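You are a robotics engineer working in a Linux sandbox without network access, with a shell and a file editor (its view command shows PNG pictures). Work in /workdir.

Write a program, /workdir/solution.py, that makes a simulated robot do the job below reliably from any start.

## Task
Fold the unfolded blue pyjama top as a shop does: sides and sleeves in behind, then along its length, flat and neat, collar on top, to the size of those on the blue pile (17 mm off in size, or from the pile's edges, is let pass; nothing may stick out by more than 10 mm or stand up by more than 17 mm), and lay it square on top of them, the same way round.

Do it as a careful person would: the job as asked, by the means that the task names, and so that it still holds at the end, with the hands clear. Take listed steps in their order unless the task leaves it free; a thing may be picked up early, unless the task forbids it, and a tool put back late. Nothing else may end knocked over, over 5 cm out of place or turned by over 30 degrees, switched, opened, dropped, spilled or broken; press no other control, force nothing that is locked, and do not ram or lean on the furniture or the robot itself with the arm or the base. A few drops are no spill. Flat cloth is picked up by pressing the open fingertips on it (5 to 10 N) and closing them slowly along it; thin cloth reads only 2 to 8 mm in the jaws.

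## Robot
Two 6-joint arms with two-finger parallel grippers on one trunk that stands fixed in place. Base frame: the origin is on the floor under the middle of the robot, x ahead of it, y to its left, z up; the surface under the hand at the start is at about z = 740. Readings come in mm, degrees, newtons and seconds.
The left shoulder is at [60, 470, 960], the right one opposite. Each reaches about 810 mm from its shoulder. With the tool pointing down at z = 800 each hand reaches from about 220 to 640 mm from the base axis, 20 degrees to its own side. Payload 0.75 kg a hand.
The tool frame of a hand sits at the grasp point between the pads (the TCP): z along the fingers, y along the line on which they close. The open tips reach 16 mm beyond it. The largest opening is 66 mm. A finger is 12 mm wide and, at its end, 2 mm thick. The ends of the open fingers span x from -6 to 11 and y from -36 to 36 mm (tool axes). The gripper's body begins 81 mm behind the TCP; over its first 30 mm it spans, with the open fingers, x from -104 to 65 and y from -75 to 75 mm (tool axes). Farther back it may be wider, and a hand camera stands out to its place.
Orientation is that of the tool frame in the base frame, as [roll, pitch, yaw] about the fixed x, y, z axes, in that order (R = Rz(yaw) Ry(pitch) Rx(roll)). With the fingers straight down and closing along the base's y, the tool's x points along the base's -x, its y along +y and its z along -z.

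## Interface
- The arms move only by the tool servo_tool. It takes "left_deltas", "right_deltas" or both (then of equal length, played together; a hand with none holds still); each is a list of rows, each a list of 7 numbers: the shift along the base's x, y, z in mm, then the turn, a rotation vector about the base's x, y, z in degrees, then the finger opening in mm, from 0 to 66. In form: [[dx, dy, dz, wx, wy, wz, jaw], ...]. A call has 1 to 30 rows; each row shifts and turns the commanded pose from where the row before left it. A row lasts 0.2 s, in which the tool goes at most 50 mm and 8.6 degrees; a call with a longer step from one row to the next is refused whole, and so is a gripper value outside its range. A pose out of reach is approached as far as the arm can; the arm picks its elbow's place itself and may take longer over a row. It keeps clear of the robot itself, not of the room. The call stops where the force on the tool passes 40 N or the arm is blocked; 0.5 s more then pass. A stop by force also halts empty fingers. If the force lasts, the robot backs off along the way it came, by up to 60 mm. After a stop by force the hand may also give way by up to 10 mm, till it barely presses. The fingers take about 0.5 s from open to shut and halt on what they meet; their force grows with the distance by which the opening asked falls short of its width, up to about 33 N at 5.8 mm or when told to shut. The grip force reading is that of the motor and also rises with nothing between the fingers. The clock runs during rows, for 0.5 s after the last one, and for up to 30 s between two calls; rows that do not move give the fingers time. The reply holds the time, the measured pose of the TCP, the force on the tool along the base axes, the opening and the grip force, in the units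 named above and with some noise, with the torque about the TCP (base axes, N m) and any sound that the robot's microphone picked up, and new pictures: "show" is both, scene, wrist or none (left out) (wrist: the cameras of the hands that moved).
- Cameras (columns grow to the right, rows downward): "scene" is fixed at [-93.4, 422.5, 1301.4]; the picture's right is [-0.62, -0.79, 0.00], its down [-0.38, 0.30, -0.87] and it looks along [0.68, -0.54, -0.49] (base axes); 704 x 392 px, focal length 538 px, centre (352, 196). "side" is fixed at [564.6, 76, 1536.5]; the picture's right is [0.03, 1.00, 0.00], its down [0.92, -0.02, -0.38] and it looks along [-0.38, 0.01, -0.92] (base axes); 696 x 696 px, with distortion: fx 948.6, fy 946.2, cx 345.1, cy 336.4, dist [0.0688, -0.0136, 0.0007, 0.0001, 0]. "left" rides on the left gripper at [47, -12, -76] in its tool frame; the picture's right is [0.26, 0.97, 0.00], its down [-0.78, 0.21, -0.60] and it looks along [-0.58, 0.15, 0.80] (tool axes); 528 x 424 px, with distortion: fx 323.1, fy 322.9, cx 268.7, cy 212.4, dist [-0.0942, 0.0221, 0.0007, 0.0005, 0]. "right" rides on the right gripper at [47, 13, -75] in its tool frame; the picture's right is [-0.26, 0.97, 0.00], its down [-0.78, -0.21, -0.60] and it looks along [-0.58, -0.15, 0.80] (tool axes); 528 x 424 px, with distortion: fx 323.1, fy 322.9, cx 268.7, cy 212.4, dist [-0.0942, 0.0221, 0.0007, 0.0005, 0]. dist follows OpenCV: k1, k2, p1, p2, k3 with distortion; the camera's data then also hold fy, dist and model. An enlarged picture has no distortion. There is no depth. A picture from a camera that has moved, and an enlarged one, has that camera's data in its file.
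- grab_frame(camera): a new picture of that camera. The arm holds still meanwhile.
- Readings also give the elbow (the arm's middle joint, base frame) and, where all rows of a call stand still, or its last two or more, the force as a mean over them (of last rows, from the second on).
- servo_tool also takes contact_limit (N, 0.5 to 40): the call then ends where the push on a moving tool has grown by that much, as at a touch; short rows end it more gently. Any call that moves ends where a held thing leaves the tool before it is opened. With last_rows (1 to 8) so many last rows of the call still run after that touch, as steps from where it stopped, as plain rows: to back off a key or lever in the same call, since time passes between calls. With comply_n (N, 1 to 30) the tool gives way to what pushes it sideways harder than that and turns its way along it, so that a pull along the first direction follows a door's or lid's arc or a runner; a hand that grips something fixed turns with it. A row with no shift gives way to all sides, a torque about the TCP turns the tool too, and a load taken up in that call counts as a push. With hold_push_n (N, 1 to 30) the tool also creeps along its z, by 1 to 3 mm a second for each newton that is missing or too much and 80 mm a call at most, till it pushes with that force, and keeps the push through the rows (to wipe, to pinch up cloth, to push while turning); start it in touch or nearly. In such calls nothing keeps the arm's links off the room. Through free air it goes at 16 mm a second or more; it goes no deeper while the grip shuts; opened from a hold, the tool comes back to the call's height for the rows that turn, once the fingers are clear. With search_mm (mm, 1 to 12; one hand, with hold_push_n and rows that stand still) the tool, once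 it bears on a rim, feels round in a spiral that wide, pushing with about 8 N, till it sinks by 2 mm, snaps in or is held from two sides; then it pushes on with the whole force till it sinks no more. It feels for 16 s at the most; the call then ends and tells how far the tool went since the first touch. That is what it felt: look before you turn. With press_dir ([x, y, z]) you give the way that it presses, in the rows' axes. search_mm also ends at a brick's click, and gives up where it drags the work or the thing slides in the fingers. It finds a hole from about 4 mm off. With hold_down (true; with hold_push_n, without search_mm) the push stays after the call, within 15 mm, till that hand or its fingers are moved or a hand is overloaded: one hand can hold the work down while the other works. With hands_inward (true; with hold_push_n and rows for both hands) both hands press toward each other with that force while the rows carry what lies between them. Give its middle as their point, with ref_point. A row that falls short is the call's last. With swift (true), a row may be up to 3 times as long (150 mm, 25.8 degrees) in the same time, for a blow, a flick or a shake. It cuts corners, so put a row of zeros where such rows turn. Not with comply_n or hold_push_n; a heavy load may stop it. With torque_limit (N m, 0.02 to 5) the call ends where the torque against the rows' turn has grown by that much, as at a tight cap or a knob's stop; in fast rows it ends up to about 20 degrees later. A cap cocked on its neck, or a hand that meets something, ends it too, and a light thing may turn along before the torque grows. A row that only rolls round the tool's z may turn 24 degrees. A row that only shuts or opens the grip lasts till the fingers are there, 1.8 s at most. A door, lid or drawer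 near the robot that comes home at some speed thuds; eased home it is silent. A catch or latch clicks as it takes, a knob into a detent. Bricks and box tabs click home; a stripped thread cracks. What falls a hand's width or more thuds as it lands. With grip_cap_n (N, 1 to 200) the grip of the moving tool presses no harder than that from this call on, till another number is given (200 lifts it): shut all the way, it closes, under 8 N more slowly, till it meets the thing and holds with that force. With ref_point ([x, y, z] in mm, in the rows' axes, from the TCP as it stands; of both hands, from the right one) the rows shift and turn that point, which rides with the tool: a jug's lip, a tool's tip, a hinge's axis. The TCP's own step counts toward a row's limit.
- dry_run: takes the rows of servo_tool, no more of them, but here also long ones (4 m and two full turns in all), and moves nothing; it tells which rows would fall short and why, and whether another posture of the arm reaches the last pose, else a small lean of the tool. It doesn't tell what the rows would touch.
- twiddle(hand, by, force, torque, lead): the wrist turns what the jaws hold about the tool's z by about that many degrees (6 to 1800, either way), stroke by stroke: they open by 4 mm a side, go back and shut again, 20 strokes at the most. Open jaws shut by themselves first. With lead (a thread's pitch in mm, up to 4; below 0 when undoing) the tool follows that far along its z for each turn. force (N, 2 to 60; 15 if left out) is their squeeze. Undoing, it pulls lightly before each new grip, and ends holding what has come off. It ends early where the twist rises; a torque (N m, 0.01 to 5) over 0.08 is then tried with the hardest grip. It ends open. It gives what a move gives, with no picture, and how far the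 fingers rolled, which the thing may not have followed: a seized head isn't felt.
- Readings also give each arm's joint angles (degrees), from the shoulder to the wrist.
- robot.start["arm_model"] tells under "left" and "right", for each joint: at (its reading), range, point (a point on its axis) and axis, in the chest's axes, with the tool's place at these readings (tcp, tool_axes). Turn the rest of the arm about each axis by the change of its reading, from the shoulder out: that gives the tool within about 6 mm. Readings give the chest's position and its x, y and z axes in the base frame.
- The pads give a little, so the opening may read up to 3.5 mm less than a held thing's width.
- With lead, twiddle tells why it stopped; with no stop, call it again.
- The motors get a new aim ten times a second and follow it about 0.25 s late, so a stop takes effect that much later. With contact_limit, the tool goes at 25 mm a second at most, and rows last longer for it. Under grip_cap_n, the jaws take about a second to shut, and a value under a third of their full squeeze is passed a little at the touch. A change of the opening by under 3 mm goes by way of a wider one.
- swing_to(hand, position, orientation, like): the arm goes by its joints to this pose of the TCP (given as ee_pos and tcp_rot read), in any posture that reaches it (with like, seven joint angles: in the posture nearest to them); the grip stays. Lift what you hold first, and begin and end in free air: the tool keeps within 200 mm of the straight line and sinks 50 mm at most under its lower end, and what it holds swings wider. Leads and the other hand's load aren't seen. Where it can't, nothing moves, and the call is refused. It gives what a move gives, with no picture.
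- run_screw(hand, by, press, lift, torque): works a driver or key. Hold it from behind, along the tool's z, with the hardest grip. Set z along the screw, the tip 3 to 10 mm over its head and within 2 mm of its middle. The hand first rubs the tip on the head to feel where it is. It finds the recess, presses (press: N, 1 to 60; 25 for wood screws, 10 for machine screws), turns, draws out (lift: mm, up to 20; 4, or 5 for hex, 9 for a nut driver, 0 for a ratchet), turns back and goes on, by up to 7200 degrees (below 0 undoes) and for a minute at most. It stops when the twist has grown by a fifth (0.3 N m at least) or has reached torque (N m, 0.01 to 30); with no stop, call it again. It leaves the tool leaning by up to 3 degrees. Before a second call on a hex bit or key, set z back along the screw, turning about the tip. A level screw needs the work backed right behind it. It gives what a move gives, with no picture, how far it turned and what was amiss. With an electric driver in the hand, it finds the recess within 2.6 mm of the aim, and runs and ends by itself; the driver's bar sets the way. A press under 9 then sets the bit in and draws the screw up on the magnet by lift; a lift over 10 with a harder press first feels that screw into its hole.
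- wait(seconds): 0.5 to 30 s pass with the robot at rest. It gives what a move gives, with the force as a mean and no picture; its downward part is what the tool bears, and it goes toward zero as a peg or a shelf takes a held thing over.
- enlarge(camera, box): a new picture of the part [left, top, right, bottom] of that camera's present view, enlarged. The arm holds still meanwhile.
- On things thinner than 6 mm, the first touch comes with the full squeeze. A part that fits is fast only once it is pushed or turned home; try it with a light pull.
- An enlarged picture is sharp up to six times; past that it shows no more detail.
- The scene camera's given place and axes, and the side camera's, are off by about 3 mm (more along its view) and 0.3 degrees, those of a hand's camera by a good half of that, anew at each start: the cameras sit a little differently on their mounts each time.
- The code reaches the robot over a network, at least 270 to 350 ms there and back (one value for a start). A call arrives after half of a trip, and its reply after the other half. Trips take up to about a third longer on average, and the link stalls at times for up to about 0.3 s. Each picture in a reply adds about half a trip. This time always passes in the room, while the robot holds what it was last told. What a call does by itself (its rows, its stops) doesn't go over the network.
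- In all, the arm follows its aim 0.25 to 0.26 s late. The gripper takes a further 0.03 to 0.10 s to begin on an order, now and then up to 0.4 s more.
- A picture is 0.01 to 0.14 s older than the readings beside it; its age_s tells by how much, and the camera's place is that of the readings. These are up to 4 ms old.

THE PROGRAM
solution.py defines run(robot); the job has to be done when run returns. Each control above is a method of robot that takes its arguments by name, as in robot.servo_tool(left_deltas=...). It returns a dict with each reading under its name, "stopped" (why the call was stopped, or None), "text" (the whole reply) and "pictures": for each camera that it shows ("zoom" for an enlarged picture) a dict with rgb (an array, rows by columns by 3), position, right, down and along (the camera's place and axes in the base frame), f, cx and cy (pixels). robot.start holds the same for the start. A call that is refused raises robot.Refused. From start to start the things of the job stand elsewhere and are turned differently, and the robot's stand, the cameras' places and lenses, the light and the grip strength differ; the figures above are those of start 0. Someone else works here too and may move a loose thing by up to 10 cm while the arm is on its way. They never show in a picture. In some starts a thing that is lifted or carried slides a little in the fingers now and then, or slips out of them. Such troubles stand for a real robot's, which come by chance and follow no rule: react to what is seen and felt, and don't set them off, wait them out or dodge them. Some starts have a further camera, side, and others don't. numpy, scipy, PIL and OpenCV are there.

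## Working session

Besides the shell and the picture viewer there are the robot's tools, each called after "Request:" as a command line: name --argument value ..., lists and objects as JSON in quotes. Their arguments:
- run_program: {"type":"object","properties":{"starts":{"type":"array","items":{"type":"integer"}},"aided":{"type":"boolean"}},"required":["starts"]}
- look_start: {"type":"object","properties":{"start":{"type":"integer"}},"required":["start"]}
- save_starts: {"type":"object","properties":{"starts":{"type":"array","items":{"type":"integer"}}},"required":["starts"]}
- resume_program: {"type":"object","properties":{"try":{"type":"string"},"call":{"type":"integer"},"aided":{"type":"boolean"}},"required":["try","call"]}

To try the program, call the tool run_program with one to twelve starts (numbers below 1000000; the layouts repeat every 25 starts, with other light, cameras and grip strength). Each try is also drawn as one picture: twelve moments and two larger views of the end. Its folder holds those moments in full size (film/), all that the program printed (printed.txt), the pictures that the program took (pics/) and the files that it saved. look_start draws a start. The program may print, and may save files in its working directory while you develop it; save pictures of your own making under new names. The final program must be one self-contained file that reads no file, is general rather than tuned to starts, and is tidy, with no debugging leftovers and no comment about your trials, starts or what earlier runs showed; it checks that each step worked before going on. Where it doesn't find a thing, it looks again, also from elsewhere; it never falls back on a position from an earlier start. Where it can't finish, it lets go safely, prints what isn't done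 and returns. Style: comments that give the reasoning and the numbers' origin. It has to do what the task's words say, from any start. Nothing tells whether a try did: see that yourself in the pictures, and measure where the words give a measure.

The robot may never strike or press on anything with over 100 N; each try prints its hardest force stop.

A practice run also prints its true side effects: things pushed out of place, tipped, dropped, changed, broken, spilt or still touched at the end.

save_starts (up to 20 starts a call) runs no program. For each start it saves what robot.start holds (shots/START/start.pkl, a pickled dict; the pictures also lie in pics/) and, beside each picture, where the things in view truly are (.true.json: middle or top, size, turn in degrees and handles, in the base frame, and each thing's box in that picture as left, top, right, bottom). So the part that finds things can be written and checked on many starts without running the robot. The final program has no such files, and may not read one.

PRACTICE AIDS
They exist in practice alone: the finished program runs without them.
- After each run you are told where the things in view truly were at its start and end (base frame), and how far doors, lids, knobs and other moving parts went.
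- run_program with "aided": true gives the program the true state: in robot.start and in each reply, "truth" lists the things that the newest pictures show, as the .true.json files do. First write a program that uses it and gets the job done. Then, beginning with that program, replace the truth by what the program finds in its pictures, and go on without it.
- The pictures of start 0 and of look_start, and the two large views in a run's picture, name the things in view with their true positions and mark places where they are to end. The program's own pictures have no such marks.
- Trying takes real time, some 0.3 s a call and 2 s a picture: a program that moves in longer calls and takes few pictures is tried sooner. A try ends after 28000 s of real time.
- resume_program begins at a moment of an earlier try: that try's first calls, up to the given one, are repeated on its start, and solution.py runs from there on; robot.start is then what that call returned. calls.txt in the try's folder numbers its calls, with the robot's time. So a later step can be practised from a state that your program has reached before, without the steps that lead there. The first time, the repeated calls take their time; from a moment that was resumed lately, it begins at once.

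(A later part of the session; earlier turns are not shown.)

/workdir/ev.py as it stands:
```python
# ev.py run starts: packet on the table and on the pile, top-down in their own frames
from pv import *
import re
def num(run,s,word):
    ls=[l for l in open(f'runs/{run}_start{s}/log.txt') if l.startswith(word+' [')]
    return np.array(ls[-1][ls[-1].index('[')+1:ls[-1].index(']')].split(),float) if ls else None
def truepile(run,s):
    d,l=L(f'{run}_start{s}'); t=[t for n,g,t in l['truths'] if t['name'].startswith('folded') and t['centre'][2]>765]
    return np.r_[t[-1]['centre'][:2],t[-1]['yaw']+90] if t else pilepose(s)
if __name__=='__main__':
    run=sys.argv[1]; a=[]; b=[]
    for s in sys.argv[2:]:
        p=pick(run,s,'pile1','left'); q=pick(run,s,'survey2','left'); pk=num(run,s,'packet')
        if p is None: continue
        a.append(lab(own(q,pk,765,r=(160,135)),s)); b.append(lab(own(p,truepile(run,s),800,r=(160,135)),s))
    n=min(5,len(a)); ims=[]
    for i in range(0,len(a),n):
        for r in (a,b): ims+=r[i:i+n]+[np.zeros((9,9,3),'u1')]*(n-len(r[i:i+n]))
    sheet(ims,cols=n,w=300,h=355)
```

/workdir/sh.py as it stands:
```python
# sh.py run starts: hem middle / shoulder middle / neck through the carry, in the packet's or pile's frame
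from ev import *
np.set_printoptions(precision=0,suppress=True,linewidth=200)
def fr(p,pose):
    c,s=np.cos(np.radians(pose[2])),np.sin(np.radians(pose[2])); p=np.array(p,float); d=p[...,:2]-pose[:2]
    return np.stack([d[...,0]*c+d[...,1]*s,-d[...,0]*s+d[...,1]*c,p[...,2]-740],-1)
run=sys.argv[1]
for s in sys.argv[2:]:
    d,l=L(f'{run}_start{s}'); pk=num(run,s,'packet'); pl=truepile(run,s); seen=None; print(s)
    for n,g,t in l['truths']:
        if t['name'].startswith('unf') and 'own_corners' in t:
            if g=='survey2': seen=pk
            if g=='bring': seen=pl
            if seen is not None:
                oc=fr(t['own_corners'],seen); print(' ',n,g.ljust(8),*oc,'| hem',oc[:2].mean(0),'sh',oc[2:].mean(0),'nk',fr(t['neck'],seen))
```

View /workdir/pics/a.png

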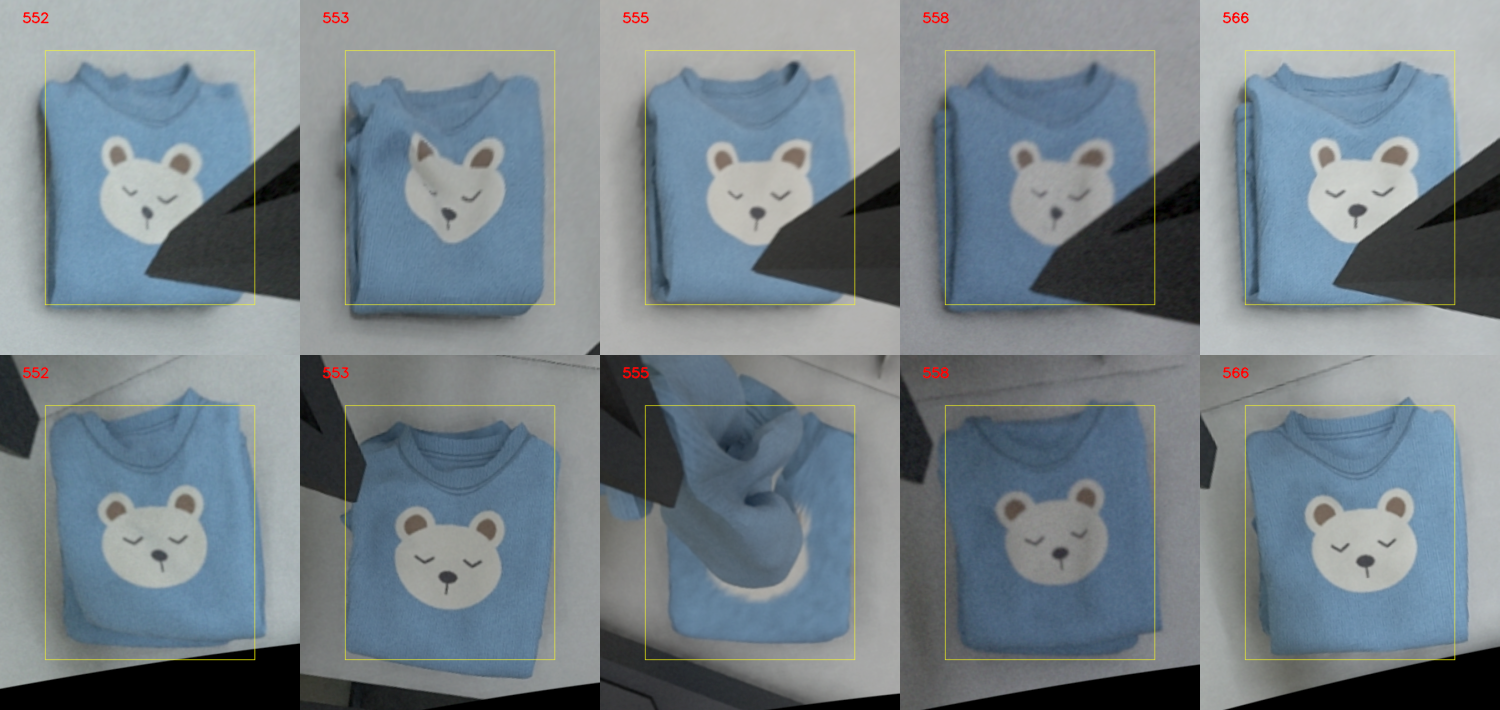

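```bash
cd /workdir && for s in 555 556 552 566; do echo == $s; awk '/ pile2/{f=1} f' runs/021_start$s/log.txt | grep -v "^   truth" | cut -c1-200; done; python3 sh.py 021 552 553 555 556 558 566
```

```text
== 555
#53 113.5s rt524 look_down_on pile2 | l [ 336.6  375.3 1134.1] e=[16.2 -3.5 14.1] F=[-3.5  1.2 -3.1] gap=66.0
pile [335.  397.4  18.7   0.1] [0.9612903225806452, 0.8516129032258064]
#54 116.9s rt528 hover hover | l [469.6  51.4 864.2] e=[-9.1  6.4  5.9] F=[-4.2  4.5  1. ] gap=59.0
#55 118.3s rt530 hover hover | l [476.8  49.3 805.1] e=[-1.9  4.2  1.8] F=[ 0.8 -0.8  1.5] gap=59.0
  misplaced 0.009615384615384616
#56 120.3s rt537 close_on down | l [474.2  48.9 754.7] e=[-4.5  3.9  0.5] F=[ 1.  -1.8  1.6] gap=59.0
#57 123.1s rt559 close_on press | l [476.4  48.1 748.2] e=[-2.3  3.1 -6.1] F=[-8.9  7.4  8.3] gap=59.3
#58 125.6s rt583 close_on close | l [485.3  17.8 748.2] e=[  8.9 -30.3  -0. ] F=[ 1.7  0.4 11.8] gap=8.1
#59 127.2s rt599 take_packet hang | l [476.7  -9.5 818.5] e=[-0.2  0.9 -1.3] F=[-6.6  5.6  0.4] gap=7.3
  left below 0.0 1.0
#60 129.5s rt620 lay_on_pile bring | l [383.4 253.4 831.5] e=[ 2.1  6.8 16.7] F=[ 3.  -2.  -2.1] gap=7.3
  pile misplaced 0.0
#61 131.1s rt634 lay_on_pile lay3 | l [358.7 326.  875.2] e=[ 6.4 -0.6 10.4] F=[ 2.8 -1.5 -1.3] gap=7.3
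#62 133.4s rt667 lay_on_pile lay3 | l [312.7 458.8 842.9] e=[-6.6  2.8  6.1] F=[ 0.3 -0.4  1.6] gap=7.3
#63 134.8s rt686 put_down lay3 | l [308.2 480.8 798.6] e=[-11.2   8.8   2.8] F=[ 0.  -1.9  2. ] gap=7.4
#64 136.4s rt707 put_down open3 | l [298.  492.4 799. ] e=[-14.7   1.5   3.2] F=[-1.4 -2.3  1. ] gap=49.8
#65 137.8s rt721 put_down open3 | l [314.3 506.4 870.9] e=[5.8 4.3 5. ] F=[ 0.  -0.6 -2.6] gap=49.9
#66 140.2s rt752 look_down_on pile1 | l [ 353.5  348.6 1109.5] e=[ 33.  -30.2 -10.5] F=[-4.1  1.9 -3.7] gap=65.9
#67 144.0s rt786 pat_flat t_0 | l [278.3 461.7 852.7] e=[-25.2  -4.6   8.9] F=[ 0.6 -0.1  1.7] gap=29.9
#68 146.6s rt810 pat_flat t_0 | l [293.2 463.6 849.3] e=[-10.3  -2.6   5.5] F=[-0.3 -0.5 -3. ] gap=29.9
#69 147.8s rt820 pat_flat t_1 | l [294.3 463.2 849.7] e=[-9.2 -3.1  5.9] F=[-1.2  0.2  0.8] gap=65.9
#70 150.4s rt837 pat_flat t_1 | l [297.1 463.8 845.9] e=[-6.4 -2.5  2.1] F=[-0.7  0.4 -3.4] gap=65.9
#71 154.0s rt863 pat_flat t_2 | l [215.2 414.  856.4] e=[-7.8  1.4 12.5] F=[ 2.9 -1.2 -0.6] gap=49.9
#72 155.2s rt872 pat_flat t_2 | l [209.6 415.8 830.2] e=[-13.4   3.3 -13.7] F=[ 0.  -0.7  2.8] gap=49.9
#73 156.8s rt883 pat_flat t_3 | l [230.6 336.  811.4] e=[-23.2   8.1 -32.5] F=[-2.2  2.8  0.9] gap=49.9
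#74 159.3s rt903 pat_flat t_3 | l [244.9 330.8 828.1] e=[ -8.9   2.8 -15.7] F=[ 0.7 -0.4 -2.4] gap=49.9
#75 161.8s rt908 look_down_on pile3 | l [ 351.9  374.3 1084.1] e=[ 31.5  -4.5 -35.9] F=[-4.6  0.4 -2.4] gap=65.9
placed [ 10.7  -0.4  -1.6 210.5 185.1] cov 0.5379746835443038 0.17747440273037543
#76 165.1s rt911 side_view s_pile | r [268.4  88.1 807. ] e=[-0.6 -6.6  7. ] F=[-1.6 -2.3  1.3] gap=66.0
== 556
#63 141.5s rt582 look_down_on pile2 | l [ 362.   367.1 1131.8] e=[18.  -8.  11.8] F=[-4.4  1.  -3.5] gap=65.9
pile [361.4 389.   -7.2  -0.2] [0.948051948051948, 0.8258064516129032]
#64 145.2s rt585 hover hover | l [493.7  21.9 867.5] e=[-2.3  4.1 10.3] F=[-6.2  5.5  0.5] gap=59.0
#65 146.7s rt588 hover hover | l [492.9  20.8 806.1] e=[-3.1  3.1  3.9] F=[-3.3  2.7  1.4] gap=59.0
  misplaced 0.019417475728155338
#66 148.7s rt592 close_on down | l [490.5  24.  751.2] e=[-5.5  6.3 -2. ] F=[ 1.8 -0.4  0.8] gap=59.0
#67 151.6s rt620 close_on press | l [492.6  19.8 746.9] e=[-3.4  2.1 -6.2] F=[-7.   8.2  8.4] gap=59.5
#68 153.6s rt645 close_on close | l [495.4 -11.  744.1] e=[  2.8 -30.9  -2.9] F=[ 3.4 -0.9  8.4] gap=8.3
#69 155.3s rt670 take_packet hang | l [494.7 -32.1 816.4] e=[ 3.2  5.4 -2.3] F=[-0.9  1.4 -2.6] gap=7.5
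  left below 0.0 1.0
#70 158.0s rt701 lay_on_pile bring | l [340.7 242.9 836.8] e=[-5.  13.8 23.1] F=[ 1.7 -2.7 -1.9] gap=7.5
  pile misplaced 0.0
#71 159.6s rt720 lay_on_pile lay3 | l [350.4 310.  866.5] e=[-4.2 -3.7  2.8] F=[ 0.9  0.4 -3.1] gap=7.7
#72 162.0s rt746 lay_on_pile lay3 | l [382.1 444.6 837.4] e=[-4.5  0.6  1.7] F=[-2.5 -1.9  0.4] gap=7.7
#73 163.5s rt763 put_down lay3 | l [383.9 454.2 794.3] e=[-12.   -4.   -0.5] F=[-3.3 -0.9  2.4] gap=7.7
#74 165.1s rt780 put_down open3 | l [388.1 474.7 792.9] e=[-9.9 -3.3 -1.8] F=[-2.4 -2.2  0.7] gap=49.9
#75 166.8s rt787 put_down open3 | l [400.7 479.4 838.8] e=[  1.5 -10.6 -25.9] F=[0.1 0.6 0.6] gap=49.9 STOP stopped in row 3 (left hand): the arm was blocked; the commanded pose is now the
Traceback (most recent call last):
  File "solution.py", line 1214, in run
    try: main(spy)
         ~~~~^^^^^
  File "solution.py", line 1165, in main
    globals().update(VAR.get(robot.num,{})); do_job(Rig(robot))
                                             ~~~~~~^^^^^^^^^^^^
  File "solution.py", line 1150, in do_job
    stack(rig, straighten(rig, hem, pile), pile)
    ~~~~~^^^^^^^^^^^^^^^^^^^^^^^^^^^^^^^^^^^^^^^
  File "solution.py", line 1127, in stack
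    if take_packet(rig, arm, packet, CARRY_BITE + 2 * attempt) and lay_on_pile(rig, arm, pile):
                                                                   ~~~~~~~~~~~^^^^^^^^^^^^^^^^
  File "solution.py", line 1106, in lay_on_pile
    put_down(rig, arm, way[-1])
    ~~~~~~~~^^^^^^^^^^^^^^^^^^^
  File "solution.py", line 1088, in put_down
    rig.move({arm: [(tip + 32 * outward + 70 * UP, axes, 50.0)]}, pace=25)
    ~~~~~~~~^^^^^^^^^^^^^^^^^^^^^^^^^^^^^^^^^^^^^^^^^^^^^^^^^^^^^^^^^^^^^^
  File "solution.py", line 565, in move
    self.check(reply, ways)
    ~~~~~~~~~~^^^^^^^^^^^^^
  File "solution.py", line 553, in check
    raise Stopped("a move was stopped: " + reply["stopped"])
<run_path>.Stopped: a move was stopped: stopped in row 3 (left hand): the arm was blocked; the commanded pose is now the measured one

== 552
#68 147.9s rt575 look_down_on pile2 | l [ 327.2  385.7 1132.7] e=[13.7 -6.4 12.7] F=[-2.4  0.3 -2.8] gap=65.8
pile [334.6 405.  -25.5  -0.1] [0.9415584415584416, 0.8193548387096774]
#69 151.6s rt578 hover hover | l [488.2  41.  866.1] e=[-5.1  3.7  8.3] F=[-4.4  2.9  0.8] gap=59.8
#70 153.0s rt581 hover hover | l [487.8  42.6 802.5] e=[-5.5  5.3 -0.3] F=[ 0.3 -1.   1.6] gap=59.8
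  misplaced 0.009708737864077669
#71 155.0s rt586 close_on down | l [491.3  40.9 754.6] e=[-2.   3.6  0.8] F=[ 1.  -0.7  0.8] gap=59.8
#72 157.8s rt620 close_on press | l [492.8  39.7 745.4] e=[-0.5  2.4 -8.4] F=[-6.7  6.2  8.9] gap=60.0
#73 159.9s rt652 close_on close | l [493.8   5.3 746.2] e=[  1.  -34.4   0.8] F=[ 2.7  1.5 11.3] gap=8.7
#74 161.6s rt677 take_packet hang | l [490.1 -19.2 821.1] e=[ 2.3 -1.3  1.8] F=[-4.1  4.1  0.1] gap=7.7
  left below 0.0 1.0
#75 164.4s rt715 lay_on_pile bring | l [307.9 261.5 829.4] e=[ 2.9  8.  15.1] F=[ 2.  -1.1 -2.5] gap=7.6
  pile misplaced 0.0
#76 166.2s rt740 lay_on_pile lay3 | l [303.5 329.3 870.1] e=[ 0.  -1.2  5.8] F=[ 1.9 -0.3 -2.2] gap=7.6
#77 168.6s rt768 lay_on_pile lay3 | l [375.4 438.  830.2] e=[-0.8 -5.4 -6.1] F=[-3.6 -1.5  0.6] gap=7.5
#78 170.1s rt784 put_down lay3 | l [385.4 446.3 792.1] e=[-4.3 -7.3 -3.2] F=[-2.9 -0.1 10.9] gap=7.8
#79 171.7s rt800 put_down open3 | l [394.3 458.7 790.9] e=[ -3.8 -13.1  -4.4] F=[-4.6 -6.2 11.1] gap=48.0
#80 173.2s rt811 put_down open3 | l [409.5 473.8 852.3] e=[  6.4  -8.9 -13. ] F=[ 0.5 -1.3 -2.2] gap=49.6
#81 175.6s rt816 look_down_on pile1 | l [ 342.8  373.7 1121.3] e=[ 29.3 -18.4   1.3] F=[-3.1  0.8 -2.8] gap=65.6
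#82 179.5s rt820 pat_flat t_0 | l [351.3 459.  851.8] e=[-23.   -1.9   8.5] F=[0.3 0.5 1.9] gap=29.6
#83 182.1s rt833 pat_flat t_0 | l [365.1 460.2 846.4] e=[-9.1 -0.7  3. ] F=[ 0.1  1.  -3.1] gap=29.6
#84 183.4s rt834 pat_flat t_1 | l [365.8 460.2 846.3] e=[-8.4 -0.6  3. ] F=[ 0.2 -0.4  1. ] gap=65.6
#85 186.1s rt846 pat_flat t_1 | l [369.4 459.1 845.4] e=[-4.8 -1.8  2. ] F=[ 0.8  0.1 -2.6] gap=65.6
#86 189.7s rt850 pat_flat t_2 | l [262.7 484.2 857. ] e=[-5.8 -0.6 13.7] F=[ 2.2  0.4 -0.7] gap=49.6
#87 192.4s rt853 pat_flat t_2 | l [264.3 484.  850.5] e=[-4.1 -0.8  7.2] F=[ 1.9  0.3 -2.7] gap=49.6
#88 194.0s rt855 pat_flat t_3 | l [225.5 405.4 853.7] e=[-4.9  2.1 10.4] F=[ 3.9 -1.6 -1.6] gap=49.6
#89 195.7s rt857 pat_flat t_3 | l [214.3 409.4 806.6] e=[-16.1   6.2 -36.7] F=[0.2 0.  2.4] gap=49.6
#90 198.1s rt861 look_down_on pile3 | l [ 343.1  383.2 1040.6] e=[ 29.6  -8.9 -79.4] F=[-2.8  0.4 -0.8] gap=65.6
placed [ 17.4  14.5   7.4 224.6 179.8] cov 0.8375 0.013289036544850499
#91 201.5s rt865 side_view s_pile | r [279.8  64.3 810.9] e=[  3.6 -30.5  10.9] F=[-1.7 -2.6  1.7] gap=66.0
== 566
#57 131.1s rt589 look_down_on pile2 | l [ 321.2  445.3 1123.6] e=[ 7.9 -1.7  3.6] F=[-3.3 -0.4 -2.8] gap=65.5
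pile [334.7 462.8 -20.   -0.2] [0.9545454545454546, 0.8193548387096774]
#58 134.8s rt593 hover hover | l [464.1  51.2 868.1] e=[-4.   2.9  9.2] F=[-3.7  3.3  0.5] gap=59.4
#59 136.4s rt596 hover hover | l [464.5  50.5 805.8] e=[-3.6  2.2  1.9] F=[ 0.1 -1.   1. ] gap=59.4
  misplaced 0.01904761904761905
#60 138.5s rt603 close_on down | l [468.5  51.7 755. ] e=[0.4 3.4 0.1] F=[ 0.9 -0.6  1.9] gap=59.4
#61 141.4s rt636 close_on press | l [467.8  52.2 747.6] e=[-0.3  3.8 -7.2] F=[-8.7  8.3  9.5] gap=60.3
#62 143.6s rt669 close_on close | l [467.9  16.2 747. ] e=[  0.  -36.   -0.6] F=[-0.4  1.6 11.1] gap=9.3
#63 145.3s rt691 take_packet hang | l [466.5  -6.2 816.2] e=[ 2.1  0.8 -4.2] F=[-5.9  5.8  0. ] gap=8.1
  left below 0.0 1.0
#64 148.2s rt724 lay_on_pile bring | l [307.9 312.1 823.6] e=[2.9 4.8 8.2] F=[ 2.8 -1.8 -2.5] gap=8.1
  pile misplaced 0.0
#65 150.0s rt744 lay_on_pile lay3 | l [302.  385.3 868.4] e=[ 1.5 -2.8  3. ] F=[ 0.3 -0.7 -3.2] gap=8.1
#66 152.5s rt773 lay_on_pile lay3 | l [348.5 508.5 834.9] e=[-0.4 -3.8 -2.5] F=[-4.1 -2.   0.5] gap=8.1
#67 154.0s rt790 put_down lay3 | l [353.8 519.8 793.6] e=[-2.9 -5.7 -2.8] F=[-3.2 -1.4  4.4] gap=8.4
#68 155.7s rt806 put_down open3 | l [361.  539.2 791.4] e=[-1.9 -5.3 -5. ] F=[-3.  -2.4  0.5] gap=49.6
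#69 157.2s rt814 put_down open3 | l [369.4 551.8 859.4] e=[ 2.8 -4.1 -7. ] F=[-0.1  0.3 -2.1] gap=49.6
#70 159.7s rt817 look_down_on pile1 | l [ 332.6  439.7 1119.7] e=[19.3 -7.4 -0.3] F=[-4.5  0.5 -2.6] gap=65.8
#71 163.6s rt820 pat_flat t_0 | l [327.8 527.5 850.5] e=[-12.7  -3.3   6.2] F=[ 0.4 -0.1  1.4] gap=29.6
#72 166.2s rt831 pat_flat t_0 | l [335.8 530.3 846.8] e=[-4.7 -0.5  2.4] F=[ 0.7 -0.1 -3.7] gap=29.6
#73 167.5s rt833 pat_flat t_1 | l [335.7 529.9 847.7] e=[-4.8 -0.9  3.3] F=[-0.5 -0.4  0.8] gap=65.8
#74 170.2s rt844 pat_flat t_1 | l [336.9 529.4 845.1] e=[-3.6 -1.3  0.7] F=[ 0.6  0.1 -2.6] gap=65.8
#75 173.9s rt847 pat_flat t_2 | l [256.2 533.1 849.9] e=[-1.1 -0.5  5.5] F=[ 2.5  0.6 -1.8] gap=49.6
#76 176.5s rt857 pat_flat t_2 | l [255.3 533.  847.4] e=[-2.  -0.6  3. ] F=[ 0.   0.5 -3.5] gap=49.6
#77 178.3s rt858 pat_flat t_3 | l [224.7 447.7 848.9] e=[-4.8 -0.3  4.5] F=[ 4.4  0.1 -0.8] gap=49.6
#78 180.0s rt863 pat_flat t_3 | l [221.4 450.4 804.3] e=[ -8.1   2.4 -40.1] F=[1.1 0.5 3.1] gap=49.6
#79 182.5s rt876 look_down_on pile3 | l [ 328.2  447.  1054. ] e=[ 14.9  -0.  -66. ] F=[-3.8  1.  -1.9] gap=65.8
placed [  4.5   2.    3.9 228.3 188.8] cov 0.9878048780487805 0.003194888178913738
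#80 186.1s rt880 side_view s_pile | r [270.3  76.9 805.7] e=[  6.1 -18.8   5.7] F=[-2.9 -3.7  1.3] gap=65.5
552
  65 survey2  [60. 66.  7.] [ 51. -77.   8.] [35. 54. 29.] [50. 49. 21.] | hem [56. -6.  8.] sh [42. 51. 25.] nk [103.   1.   2.]
  66 survey2  [60. 66.  7.] [ 51. -77.   8.] [35. 54. 29.] [50. 49. 21.] | hem [56. -6.  8.] sh [42. 51. 25.] nk [103.   1.   2.]
  67 survey2  [60. 66.  7.] [ 51. -77.   8.] [35. 54. 29.] [50. 49. 21.] | hem [56. -6.  8.] sh [42. 51. 25.] nk [103.   1.   2.]
  68 pile2    [60. 66.  7.] [ 51. -77.   8.] [35. 54. 29.] [50. 49. 21.] | hem [56. -6.  8.] sh [42. 51. 25.] nk [103.   1.   2.]
  69 hover    [60. 66.  7.] [ 51. -77.   8.] [35. 54. 29.] [50. 49. 21.] | hem [56. -6.  8.] sh [42. 51. 25.] nk [103.   1.   2.]
  70 hover    [60. 66.  7.] [ 51. -77.   8.] [35. 54. 29.] [50. 49. 21.] | hem [56. -6.  8.] sh [42. 51. 25.] nk [103.   1.   2.]
  71 down     [60. 66.  7.] [ 51. -77.   8.] [33. 55. 24.] [49. 50. 19.] | hem [56. -6.  8.] sh [41. 52. 22.] nk [103.   2.   2.]
  72 press    [60. 66.  7.] [ 52. -77.   8.] [35. 53. 15.] [50. 48. 15.] | hem [56. -5.  8.] sh [42. 50. 15.] nk [103.   1.   2.]
  73 close    [64. 48. 13.] [ 51. -82.   8.] [40. 39. 11.] [56. 36. 10.] | hem [ 58. -17.  10.] sh [48. 37. 10.] nk [107.  -8.   2.]
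  74 hang     [63. 21. 88.] [ 54. -82.   8.] [38. 14. 86.] [55. 12. 84.] | hem [ 58. -30.  48.] sh [47. 13. 85.] nk [109. -15.  44.]
  75 bring    [  62. -159.   92.] [  90. -231.    9.] [  37. -166.   91.] [  54. -168.   87.] | hem [  76. -195.   50.] sh [  45. -167.   89.] nk [ 109. -179.   46.]
  76 lay3     [ 31. -99. 132.] [  58. -137.    6.] [   6. -105.  131.] [  23. -108.  128.] | hem [  44. -118.   69.] sh [  15. -107.  130.] nk [  77. -130.   86.]
  77 lay3     [54. 31. 92.] [ 71. -92.  46.] [29. 23. 92.] [46. 20. 88.] | hem [ 62. -31.  69.] sh [37. 22. 90.] nk [99. -5. 49.]
  78 lay3     [59. 44. 54.] [ 71. -92.  46.] [34. 35. 53.] [51. 30. 51.] | hem [ 65. -24.  50.] sh [42. 33. 52.] nk [102.  -5.  43.]
  79 open3    [62. 60. 48.] [ 76. -75.  44.] [38. 45. 63.] [54. 41. 56.] | hem [69. -8. 46.] sh [46. 43. 60.] nk [107.  10.  40.]
  80 open3    [61. 64. 51.] [ 77. -72.  46.] [37. 49. 67.] [53. 45. 60.] | hem [69. -4. 48.] sh [45. 47. 64.] nk [108.  14.  43.]
  81 pile1    [61. 64. 51.] [ 77. -72.  47.] [37. 49. 67.] [53. 45. 60.] | hem [69. -4. 49.] sh [45. 47. 64.] nk [108.  14.  43.]
  82 t_0      [61. 64. 51.] [ 77. -72.  47.] [37. 49. 67.] [53. 45. 60.] | hem [69. -4. 49.] sh [45. 47. 64.] nk [108.  14.  43.]
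  83 t_0      [61. 64. 50.] [ 77. -72.  47.] [36. 50. 68.] [53. 46. 60.] | hem [69. -4. 48.] sh [44. 48. 64.] nk [108.  14.  43.]
  84 t_1      [61. 64. 50.] [ 77. -72.  47.] [36. 50. 68.] [53. 46. 60.] | hem [69. -4. 48.] sh [44. 48. 64.] nk [108.  14.  43.]
  85 t_1      [61. 65. 49.] [ 77. -72.  47.] [35. 51. 67.] [53. 46. 60.] | hem [69. -3. 48.] sh [44. 49. 64.] nk [108.  14.  43.]
  86 t_2      [61. 65. 49.] [ 77. -72.  47.] [35. 51. 67.] [53. 46. 60.] | hem [69. -3. 48.] sh [44. 49. 64.] nk [108.  14.  43.]
  87 t_2      [61. 65. 49.] [ 77. -72.  47.] [35. 51. 67.] [53. 46. 60.] | hem [69. -3. 48.] sh [44. 49. 64.] nk [108.  14.  43.]
  88 t_3      [61. 65. 49.] [ 77. -72.  47.] [35. 51. 67.] [53. 46. 60.] | hem [69. -3. 48.] sh [44. 49. 64.] nk [108.  14.  43.]
  89 t_3      [61. 65. 49.] [ 77. -72.  47.] [35. 51. 67.] [53. 46. 60.] | hem [69. -3. 48.] sh [44. 49. 64.] nk [108.  14.  43.]
  90 pile3    [61. 65. 49.] [ 77. -72.  47.] [35. 51. 67.] [53. 46. 60.] | hem [69. -3. 48.] sh [44. 49. 64.] nk [108.  14.  43.]
  91 s_pile   [61. 65. 49.] [ 77. -72.  47.] [35. 51. 67.] [53. 46. 60.] | hem [69. -3. 48.] sh [44. 49. 64.] nk [108.  14.  43.]
553
  54 survey2  [57. 77.  7.] [ 54. -67.  12.] [34. 50. 25.] [31. 94. 24.] | hem [56.  5. 10.] sh [32. 72. 24.] nk [106.  -0.   2.]
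  55 survey2  [57. 77.  7.] [ 54. -67.  12.] [34. 50. 25.] [31. 94. 24.] | hem [56.  5. 10.] sh [32. 72. 24.] nk [106.  -0.   2.]
  56 survey2  [57. 77.  7.] [ 54. -67.  12.] [34. 50. 25.] [31. 94. 24.] | hem [56.  5. 10.] sh [32. 72. 24.] nk [106.  -0.   2.]
< truncated lines 167-175 >
...  57.] sh [ 18. -80. 129.] nk [  59. -102.   33.]
  66 lay3     [22. 59. 77.] [ 33. -83.  49.] [20. 33. 96.] [ 15.  70. 114.] | hem [ 28. -12.  63.] sh [ 17.  51. 105.] nk [ 79. -15.  43.]
  67 lay3     [34. 72. 47.] [ 35. -77.  51.] [24. 51. 60.] [18. 90. 73.] | hem [35. -2. 49.] sh [21. 71. 66.] nk [ 87. -10.  43.]
  68 open3    [36. 72. 47.] [ 35. -78.  50.] [24. 47. 64.] [17. 93. 70.] | hem [35. -3. 48.] sh [20. 70. 67.] nk [ 88. -12.  43.]
  69 open3    [36. 72. 47.] [ 35. -78.  50.] [24. 47. 64.] [17. 93. 70.] | hem [35. -3. 48.] sh [20. 70. 67.] nk [ 88. -12.  43.]
  70 pile1    [36. 72. 47.] [ 35. -78.  50.] [24. 47. 64.] [17. 93. 70.] | hem [35. -3. 48.] sh [20. 70. 67.] nk [ 88. -12.  43.]
  71 t_0      [36. 72. 47.] [ 35. -78.  50.] [24. 47. 64.] [17. 93. 70.] | hem [35. -3. 48.] sh [20. 70. 67.] nk [ 88. -12.  43.]
  72 t_0      [36. 72. 47.] [ 35. -78.  50.] [23. 47. 64.] [17. 95. 64.] | hem [35. -3. 48.] sh [20. 71. 64.] nk [ 89. -12.  43.]
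  73 t_1      [36. 72. 47.] [ 35. -78.  50.] [23. 47. 64.] [17. 95. 64.] | hem [35. -3. 48.] sh [20. 71. 64.] nk [ 89. -12.  43.]
  74 t_1      [36. 72. 47.] [ 35. -78.  50.] [24. 47. 63.] [16. 98. 58.] | hem [35. -3. 48.] sh [20. 72. 60.] nk [ 89. -12.  43.]
  75 t_2      [36. 72. 47.] [ 35. -78.  50.] [24. 47. 63.] [16. 98. 58.] | hem [35. -3. 48.] sh [20. 72. 60.] nk [ 89. -12.  43.]
  76 t_2      [36. 72. 47.] [ 35. -78.  50.] [23. 47. 63.] [16. 97. 59.] | hem [35. -3. 48.] sh [19. 72. 61.] nk [ 89. -12.  43.]
  77 t_3      [36. 72. 47.] [ 35. -78.  50.] [23. 47. 63.] [16. 97. 59.] | hem [35. -3. 48.] sh [19. 72. 61.] nk [ 89. -12.  43.]
  78 t_3      [36. 72. 47.] [ 35. -78.  50.] [23. 47. 63.] [16. 97. 59.] | hem [35. -3. 48.] sh [19. 72. 61.] nk [ 90. -14.  43.]
  79 pile3    [36. 72. 47.] [ 35. -78.  50.] [23. 47. 63.] [16. 97. 59.] | hem [35. -3. 48.] sh [19. 72. 61.] nk [ 90. -14.  43.]
  80 s_pile   [36. 72. 47.] [ 35. -78.  50.] [23. 47. 63.] [16. 97. 59.] | hem [35. -3. 48.] sh [19. 72. 61.] nk [ 90. -14.  43.]
555
  50 survey2  [56. 83.  7.] [ 54. -57.   9.] [10. 57. 22.] [ 7. 89. 15.] | hem [55. 13.  8.] sh [ 8. 73. 18.] nk [97.  1.  2.]
  51 survey2  [56. 83.  7.] [ 54. -57.   9.] [10. 57. 22.] [ 7. 89. 15.] | hem [55. 13.  8.] sh [ 8. 73. 18.] nk [97.  1.  2.]
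  52 survey2  [56. 83.  7.] [ 54. -57.   9.] [10. 57. 22.] [ 7. 89. 15.] | hem [55. 13.  8.] sh [ 8. 73. 18.] nk [97.  1.  2.]
  53 pile2    [56. 83.  7.] [ 54. -57.   9.] [10. 57. 22.] [ 7. 89. 15.] | hem [55. 13.  8.] sh [ 8. 73. 18.] nk [97.  1.  2.]
  54 hover    [56. 83.  7.] [ 54. -57.   9.] [10. 57. 22.] [ 7. 89. 15.] | hem [55. 13.  8.] sh [ 8. 73. 18.] nk [97.  1.  2.]
  55 hover    [56. 83.  7.] [ 54. -57.   9.] [10. 57. 22.] [ 7. 89. 15.] | hem [55. 13.  8.] sh [ 8. 73. 18.] nk [97.  1.  2.]
  56 down     [56. 83.  7.] [ 54. -57.   9.] [10. 58. 18.] [ 7. 90. 15.] | hem [55. 13.  8.] sh [ 8. 74. 16.] nk [97.  1.  2.]
  57 press    [56. 82.  8.] [ 54. -57.   9.] [11. 58. 13.] [ 7. 89. 14.] | hem [55. 12.  8.] sh [ 9. 74. 14.] nk [98.  1.  2.]
  58 close    [59. 77.  7.] [ 58. -59.   9.] [20. 50.  8.] [15. 65. 17.] | hem [59.  9.  8.] sh [18. 58. 12.] nk [105.   0.   2.]
  59 hang     [50. 53. 75.] [ 58. -57.   9.] [14. 22. 75.] [ 9. 35. 91.] | hem [54. -2. 42.] sh [12. 29. 83.] nk [97.  5. 20.]
  60 bring    [  31. -123.   87.] [  50. -228.    9.] [  -6. -155.   86.] [ -11. -143.  103.] | hem [  40. -175.   48.] sh [  -8. -149.   94.] nk [  79. -164.   28.]
  61 lay3     [ 30. -46. 127.] [  51. -120.    7.] [ -5. -79. 129.] [ -9. -67. 146.] | hem [ 41. -83.  67.] sh [ -7. -73. 138.] nk [ 71. -80.  63.]
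  62 lay3     [32. 87. 89.] [ 56. -49.  47.] [-5. 58. 97.] [-10.  74. 112.] | hem [44. 19. 68.] sh [ -8.  66. 104.] nk [80. 32. 47.]
  63 lay3     [ 39. 103.  50.] [ 57. -45.  48.] [-3. 79. 55.] [-8. 95. 68.] | hem [48. 29. 49.] sh [-6. 87. 62.] nk [89. 35. 43.]
  64 open3    [ 33. 123.  41.] [ 62. -23.  47.] [-6. 89. 61.] [-16. 123.  56.] | hem [48. 50. 44.] sh [-11. 106.  58.] nk [93. 56. 43.]
  65 open3    [ 51. 139.  99.] [72.  6. 47.] [ 14.  97. 106.] [  6. 127. 123.] | hem [61. 72. 73.] sh [ 10. 112. 114.] nk [103.  85.  52.]
  66 pile1    [  3.  28. 314.] [ 80.  26. 128.] [ 61. -16.  85.] [ 88.  19. 108.] | hem [ 41.  27. 221.] sh [75.  2. 96.] nk [75. 63. 49.]
  67 t_0      [-58.  93.  45.] [34. 74. 52.] [ 42. -21.  66.] [ 37.  -5. 101.] | hem [-12.  84.  48.] sh [ 40. -13.  84.] nk [72. 63. 50.]
  68 t_0      [-56.  97.  43.] [31. 75. 51.] [ 42. -21.  65.] [ 38.  -7. 101.] | hem [-12.  86.  47.] sh [ 40. -14.  83.] nk [72. 63. 50.]
  69 t_1      [-60.  96.  41.] [32. 76. 50.] [ 42. -21.  65.] [ 38.  -7. 101.] | hem [-14.  86.  46.] sh [ 40. -14.  83.] nk [72. 63. 50.]
  70 t_1      [-63.  93.  38.] [32. 77. 50.] [ 42. -21.  65.] [ 38.  -7. 101.] | hem [-15.  85.  44.] sh [ 40. -14.  83.] nk [72. 63. 50.]
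  71 t_2      [-90.  91.  52.] [30. 79. 49.] [ 42. -20.  65.] [ 36.  -6. 103.] | hem [-30.  85.  50.] sh [ 39. -13.  84.] nk [72. 63. 50.]
  72 t_2      [-89.  98.  27.] [30. 79. 49.] [ 42. -20.  66.] [ 36.  -6. 103.] | hem [-30.  88.  38.] sh [ 39. -13.  84.] nk [72. 63. 50.]
  73 t_3      [-112.   74.   39.] [23. 83. 49.] [ 42. -21.  65.] [ 37.  -6. 102.] | hem [-45.  79.  44.] sh [ 40. -13.  84.] nk [72. 63. 50.]
  74 t_3      [-111.   81.   31.] [22. 84. 50.] [ 43. -20.  65.] [ 38.  -5. 102.] | hem [-44.  83.  40.] sh [ 40. -12.  84.] nk [73. 64. 50.]
  75 pile3    [-111.   81.   31.] [22. 84. 50.] [ 43. -20.  65.] [ 38.  -5. 102.] | hem [-44.  83.  40.] sh [ 40. -12.  84.] nk [73. 64. 50.]
  76 s_pile   [-111.   81.   31.] [22. 84. 50.] [ 43. -20.  65.] [ 38.  -5. 102.] | hem [-44.  83.  40.] sh [ 40. -12.  84.] nk [73. 64. 50.]
556
  60 survey2  [71. 86.  6.] [ 69. -71.   6.] [30. 52. 19.] [48. 22.  5.] | hem [70.  8.  6.] sh [39. 37. 12.] nk [102.   9.   2.]
  61 survey2  [71. 86.  6.] [ 69. -71.   6.] [30. 52. 19.] [48. 22.  5.] | hem [70.  8.  6.] sh [39. 37. 12.] nk [102.   9.   2.]
  62 survey2  [71. 86.  6.] [ 69. -71.   6.] [30. 52. 19.] [48. 22.  5.] | hem [70.  8.  6.] sh [39. 37. 12.] nk [102.   9.   2.]
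  63 pile2    [71. 86.  6.] [ 69. -71.   6.] [30. 52. 19.] [48. 22.  5.] | hem [70.  8.  6.] sh [39. 37. 12.] nk [102.   9.   2.]
  64 hover    [71. 86.  6.] [ 69. -71.   6.] [30. 52. 19.] [48. 22.  5.] | hem [70.  8.  6.] sh [39. 37. 12.] nk [102.   9.   2.]
  65 hover    [71. 86.  6.] [ 69. -71.   6.] [30. 52. 19.] [48. 22.  5.] | hem [70.  8.  6.] sh [39. 37. 12.] nk [102.   9.   2.]
  66 down     [71. 86.  6.] [ 69. -71.   6.] [30. 52. 18.] [48. 22.  5.] | hem [70.  8.  6.] sh [39. 37. 12.] nk [102.   8.   2.]
  67 press    [72. 86.  6.] [ 69. -71.   5.] [31. 52. 16.] [48. 22.  5.] | hem [71.  7.  6.] sh [40. 37. 10.] nk [103.   8.   2.]
  68 close    [71. 80.  6.] [ 72. -70.   6.] [38. 49. 12.] [53. 22.  6.] | hem [72.  5.  6.] sh [45. 35.  9.] nk [112.   7.   3.]
  69 hang     [73. 58. 80.] [ 76. -71.   6.] [42. 24. 69.] [58. 17. 27.] | hem [75. -7. 43.] sh [50. 21. 48.] nk [114.   8.  33.]
  70 bring    [  30. -129.   98.] [  67. -216.    6.] [   0. -158.   81.] [  20. -150.   44.] | hem [  48. -172.   52.] sh [  10. -154.   62.] nk [  71. -139.   41.]
  71 lay3     [ 31. -62. 126.] [  58. -136.    6.] [  1. -91. 110.] [ 21. -85.  72.] | hem [ 45. -99.  66.] sh [ 11. -88.  91.] nk [ 74. -92.  69.]
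  72 lay3     [45. 74. 94.] [ 75. -65.  47.] [17. 39. 84.] [36. 21. 57.] | hem [60.  4. 70.] sh [27. 30. 70.] nk [90. 22. 54.]
  73 lay3     [44. 86. 49.] [ 75. -65.  47.] [17. 45. 51.] [36. 24. 47.] | hem [60. 10. 48.] sh [27. 34. 49.] nk [92. 20. 43.]
  74 open3    [47. 86. 47.] [ 75. -66.  47.] [18. 44. 55.] [36. 23. 47.] | hem [61. 10. 47.] sh [27. 34. 51.] nk [94. 19. 43.]
  75 open3    [47. 86. 47.] [ 75. -66.  47.] [17. 44. 55.] [36. 23. 47.] | hem [61. 10. 47.] sh [27. 33. 51.] nk [94. 19. 43.]
558
  56 survey2  [68. 74.  6.] [ 66. -72.  11.] [20. 45. 26.] [50. 61. 17.] | hem [67.  1.  8.] sh [35. 53. 22.] nk [112. -12.   2.]
  57 survey2  [68. 74.  6.] [ 66. -72.  11.] [20. 45. 26.] [50. 61. 17.] | hem [67.  1.  8.] sh [35. 53. 22.] nk [112. -12.   2.]
  58 survey2  [68. 74.  6.] [ 66. -72.  11.] [20. 45. 26.] [50. 61. 17.] | hem [67.  1.  8.] sh [35. 53. 22.] nk [112. -12.   2.]
  59 pile2    [68. 74.  6.] [ 66. -72.  11.] [20. 45. 26.] [50. 61. 17.] | hem [67.  1.  8.] sh [35. 53. 22.] nk [112. -12.   2.]
  60 hover    [68. 74.  6.] [ 66. -72.  11.] [20. 45. 26.] [50. 61. 17.] | hem [67.  1.  8.] sh [35. 53. 22.] nk [112. -12.   2.]
  61 hover    [68. 74.  6.] [ 66. -72.  11.] [20. 45. 26.] [50. 61. 17.] | hem [67.  1.  8.] sh [35. 53. 22.] nk [112. -12.   2.]
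  62 down     [68. 74.  6.] [ 66. -72.  11.] [20. 45. 24.] [50. 61. 16.] | hem [67.  1.  8.] sh [35. 53. 20.] nk [112. -12.   2.]
  63 press    [67. 74.  6.] [ 66. -72.  11.] [20. 45. 17.] [50. 61. 16.] | hem [67.  1.  8.] sh [35. 53. 16.] nk [112. -12.   2.]
  64 close    [64. 61.  6.] [ 69. -79.  10.] [26. 32.  9.] [50. 48. 21.] | hem [66. -9.  8.] sh [38. 40. 15.] nk [114. -18.   2.]
  65 hang     [59. 42. 78.] [ 71. -77.  11.] [26. 10. 80.] [50. 24. 95.] | hem [ 65. -18.  44.] sh [38. 17. 88.] nk [110. -15.  28.]
  66 bring    [  46. -129.   79.] [  83. -237.   11.] [  17. -166.   79.] [  41. -151.   95.] | hem [  65. -183.   45.] sh [  29. -159.   87.] nk [ 109. -169.   29.]
  67 lay3     [ 48. -57. 121.] [  82. -124.    9.] [ 21. -94. 122.] [ 44. -78. 138.] | hem [ 65. -90.  65.] sh [ 32. -86. 130.] nk [100. -78.  64.]
  68 lay3     [60. 69. 89.] [ 85. -72.  48.] [29. 37. 98.] [ 52.  54. 110.] | hem [73. -2. 68.] sh [ 40.  45. 104.] nk [107.   7.  48.]
  69 lay3     [62. 81. 51.] [ 86. -70.  48.] [26. 52. 59.] [50. 69. 72.] | hem [74.  6. 50.] sh [38. 60. 66.] nk [110.   7.  43.]
  70 open3    [65. 81. 48.] [ 86. -70.  48.] [27. 48. 63.] [52. 72. 64.] | hem [75.  6. 48.] sh [40. 60. 64.] nk [113.   7.  40.]
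  71 open3    [65. 81. 48.] [ 86. -70.  48.] [27. 48. 63.] [52. 72. 64.] | hem [75.  6. 48.] sh [40. 60. 64.] nk [113.   7.  40.]
  72 pile1    [65. 81. 48.] [ 86. -70.  48.] [27. 48. 63.] [52. 72. 64.] | hem [75.  6. 48.] sh [40. 60. 64.] nk [113.   7.  40.]
  73 t_0      [65. 81. 48.] [ 86. -70.  48.] [27. 48. 63.] [52. 72. 64.] | hem [75.  6. 48.] sh [40. 60. 64.] nk [113.   7.  40.]
  74 t_0      [65. 81. 48.] [ 86. -70.  48.] [26. 48. 63.] [51. 73. 63.] | hem [75.  6. 48.] sh [38. 60. 63.] nk [113.   7.  40.]
  75 t_1      [65. 81. 48.] [ 86. -70.  48.] [26. 48. 63.] [51. 73. 63.] | hem [75.  6. 48.] sh [38. 60. 63.] nk [113.   7.  40.]
  76 t_1      [66. 82. 48.] [ 86. -70.  48.] [26. 48. 62.] [51. 73. 62.] | hem [76.  6. 48.] sh [38. 60. 62.] nk [113.   8.  41.]
  77 t_2      [66. 82. 48.] [ 86. -70.  48.] [26. 48. 62.] [51. 73. 62.] | hem [76.  6. 48.] sh [38. 60. 62.] nk [113.   8.  41.]
  78 t_2      [66. 82. 48.] [ 86. -70.  48.] [26. 48. 62.] [51. 73. 62.] | hem [76.  6. 48.] sh [38. 60. 62.] nk [113.   8.  41.]
  79 t_3      [66. 82. 48.] [ 86. -70.  48.] [26. 48. 62.] [51. 73. 62.] | hem [76.  6. 48.] sh [38. 60. 62.] nk [113.   8.  41.]
  80 t_3      [66. 82. 48.] [ 86. -70.  48.] [26. 48. 62.] [51. 73. 62.] | hem [76.  6. 48.] sh [38. 60. 62.] nk [113.   8.  41.]
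  81 pile3    [66. 82. 48.] [ 86. -70.  48.] [26. 48. 62.] [51. 73. 62.] | hem [76.  6. 48.] sh [38. 60. 62.] nk [113.   8.  41.]
  82 s_pile   [66. 82. 48.] [ 86. -70.  48.] [26. 48. 62.] [51. 73. 62.] | hem [76.  6. 48.] sh [38. 60. 62.] nk [113.   8.  41.]
566
  54 survey2  [66. 81.  6.] [ 65. -65.  10.] [14. 47. 24.] [24. 90. 14.] | hem [66.  8.  8.] sh [19. 68. 19.] nk [107.  -1.   2.]
  55 survey2  [66. 81.  6.] [ 65. -65.  10.] [14. 47. 24.] [24. 90. 14.] | hem [66.  8.  8.] sh [19. 68. 19.] nk [107.  -1.   2.]
  56 survey2  [66. 81.  6.] [ 65. -65.  10.] [14. 47. 24.] [24. 90. 14.] | hem [66.  8.  8.] sh [19. 68. 19.] nk [107.  -1.   2.]
  57 pile2    [66. 81.  6.] [ 65. -65.  10.] [14. 47. 24.] [24. 90. 14.] | hem [66.  8.  8.] sh [19. 68. 19.] nk [107.  -1.   2.]
  58 hover    [66. 81.  6.] [ 65. -65.  10.] [14. 47. 24.] [24. 90. 14.] | hem [66.  8.  8.] sh [19. 68. 19.] nk [107.  -1.   2.]
  59 hover    [66. 81.  6.] [ 65. -65.  10.] [14. 47. 24.] [24. 90. 14.] | hem [66.  8.  8.] sh [19. 68. 19.] nk [107.  -1.   2.]
  60 down     [66. 81.  6.] [ 65. -65.  10.] [13. 48. 20.] [24. 91. 14.] | hem [66.  8.  8.] sh [19. 69. 17.] nk [107.  -1.   2.]
  61 press    [66. 81.  6.] [ 65. -65.  10.] [13. 48. 15.] [24. 91. 13.] | hem [66.  8.  8.] sh [19. 69. 14.] nk [106.  -1.   2.]
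  62 close    [56. 73.  7.] [ 67. -66.  10.] [17. 41.  8.] [20. 65. 17.] | hem [62.  4.  8.] sh [19. 53. 12.] nk [109.  -2.   2.]
  63 hang     [50. 56. 64.] [ 67. -67.  10.] [18. 20. 68.] [21. 40. 89.] | hem [59. -6. 37.] sh [20. 30. 78.] nk [106.  -2.  22.]
  64 bring    [  62. -132.   68.] [ 115. -231.   10.] [  37. -173.   72.] [  37. -151.   96.] | hem [  89. -181.   39.] sh [  37. -162.   84.] nk [ 132. -163.   28.]
  65 lay3     [ 33. -67. 110.] [  75. -140.    9.] [   7. -107.  116.] [  8. -85. 140.] | hem [  54. -104.   60.] sh [  8. -96. 128.] nk [ 91. -90.  63.]
  66 lay3     [38. 51. 71.] [ 69. -90.  48.] [12. 18. 84.] [ 11.  47. 106.] | hem [ 54. -20.  60.] sh [12. 33. 95.] nk [95. -8. 46.]
  67 lay3     [48. 62. 49.] [ 70. -89.  49.] [12. 29. 53.] [12. 60. 65.] | hem [ 59. -13.  49.] sh [12. 44. 59.] nk [101.  -8.  43.]
  68 open3    [51. 73. 49.] [ 68. -79.  48.] [13. 35. 60.] [15. 79. 63.] | hem [59. -3. 48.] sh [14. 57. 62.] nk [104.  -0.  43.]
  69 open3    [51. 73. 49.] [ 68. -79.  48.] [13. 35. 60.] [15. 79. 63.] | hem [59. -3. 48.] sh [14. 57. 62.] nk [104.  -0.  43.]
  70 pile1    [51. 73. 49.] [ 68. -79.  48.] [13. 35. 60.] [15. 79. 63.] | hem [59. -3. 48.] sh [14. 57. 62.] nk [104.  -0.  43.]
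  71 t_0      [51. 73. 49.] [ 68. -79.  48.] [13. 35. 60.] [15. 79. 63.] | hem [59. -3. 48.] sh [14. 57. 62.] nk [104.  -0.  43.]
  72 t_0      [51. 73. 49.] [ 68. -79.  48.] [13. 35. 60.] [14. 80. 63.] | hem [59. -3. 48.] sh [14. 58. 62.] nk [104.  -0.  43.]
  73 t_1      [51. 73. 49.] [ 68. -79.  48.] [13. 35. 60.] [14. 80. 63.] | hem [59. -3. 48.] sh [14. 58. 62.] nk [104.  -0.  43.]
  74 t_1      [52. 73. 49.] [ 68. -79.  48.] [12. 35. 59.] [13. 81. 62.] | hem [60. -3. 48.] sh [13. 58. 60.] nk [104.  -0.  43.]
  75 t_2      [52. 73. 49.] [ 68. -79.  48.] [12. 35. 59.] [13. 81. 62.] | hem [60. -3. 48.] sh [13. 58. 60.] nk [104.  -0.  43.]
  76 t_2      [52. 73. 49.] [ 68. -79.  48.] [12. 35. 59.] [13. 81. 62.] | hem [60. -3. 48.] sh [13. 58. 60.] nk [104.  -0.  43.]
  77 t_3      [52. 73. 49.] [ 68. -79.  48.] [12. 35. 59.] [13. 81. 62.] | hem [60. -3. 48.] sh [13. 58. 60.] nk [104.  -0.  43.]
  78 t_3      [52. 73. 49.] [ 68. -79.  48.] [12. 35. 59.] [13. 81. 62.] | hem [60. -3. 48.] sh [13. 58. 60.] nk [104.  -0.  43.]
  79 pile3    [52. 73. 49.] [ 68. -79.  48.] [12. 35. 59.] [13. 81. 62.] | hem [60. -3. 48.] sh [13. 58. 60.] nk [104.  -0.  43.]
  80 s_pile   [52. 73. 49.] [ 68. -79.  48.] [12. 35. 59.] [13. 81. 62.] | hem [60. -3. 48.] sh [13. 58. 60.] nk [104.  -0.  43.]
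```

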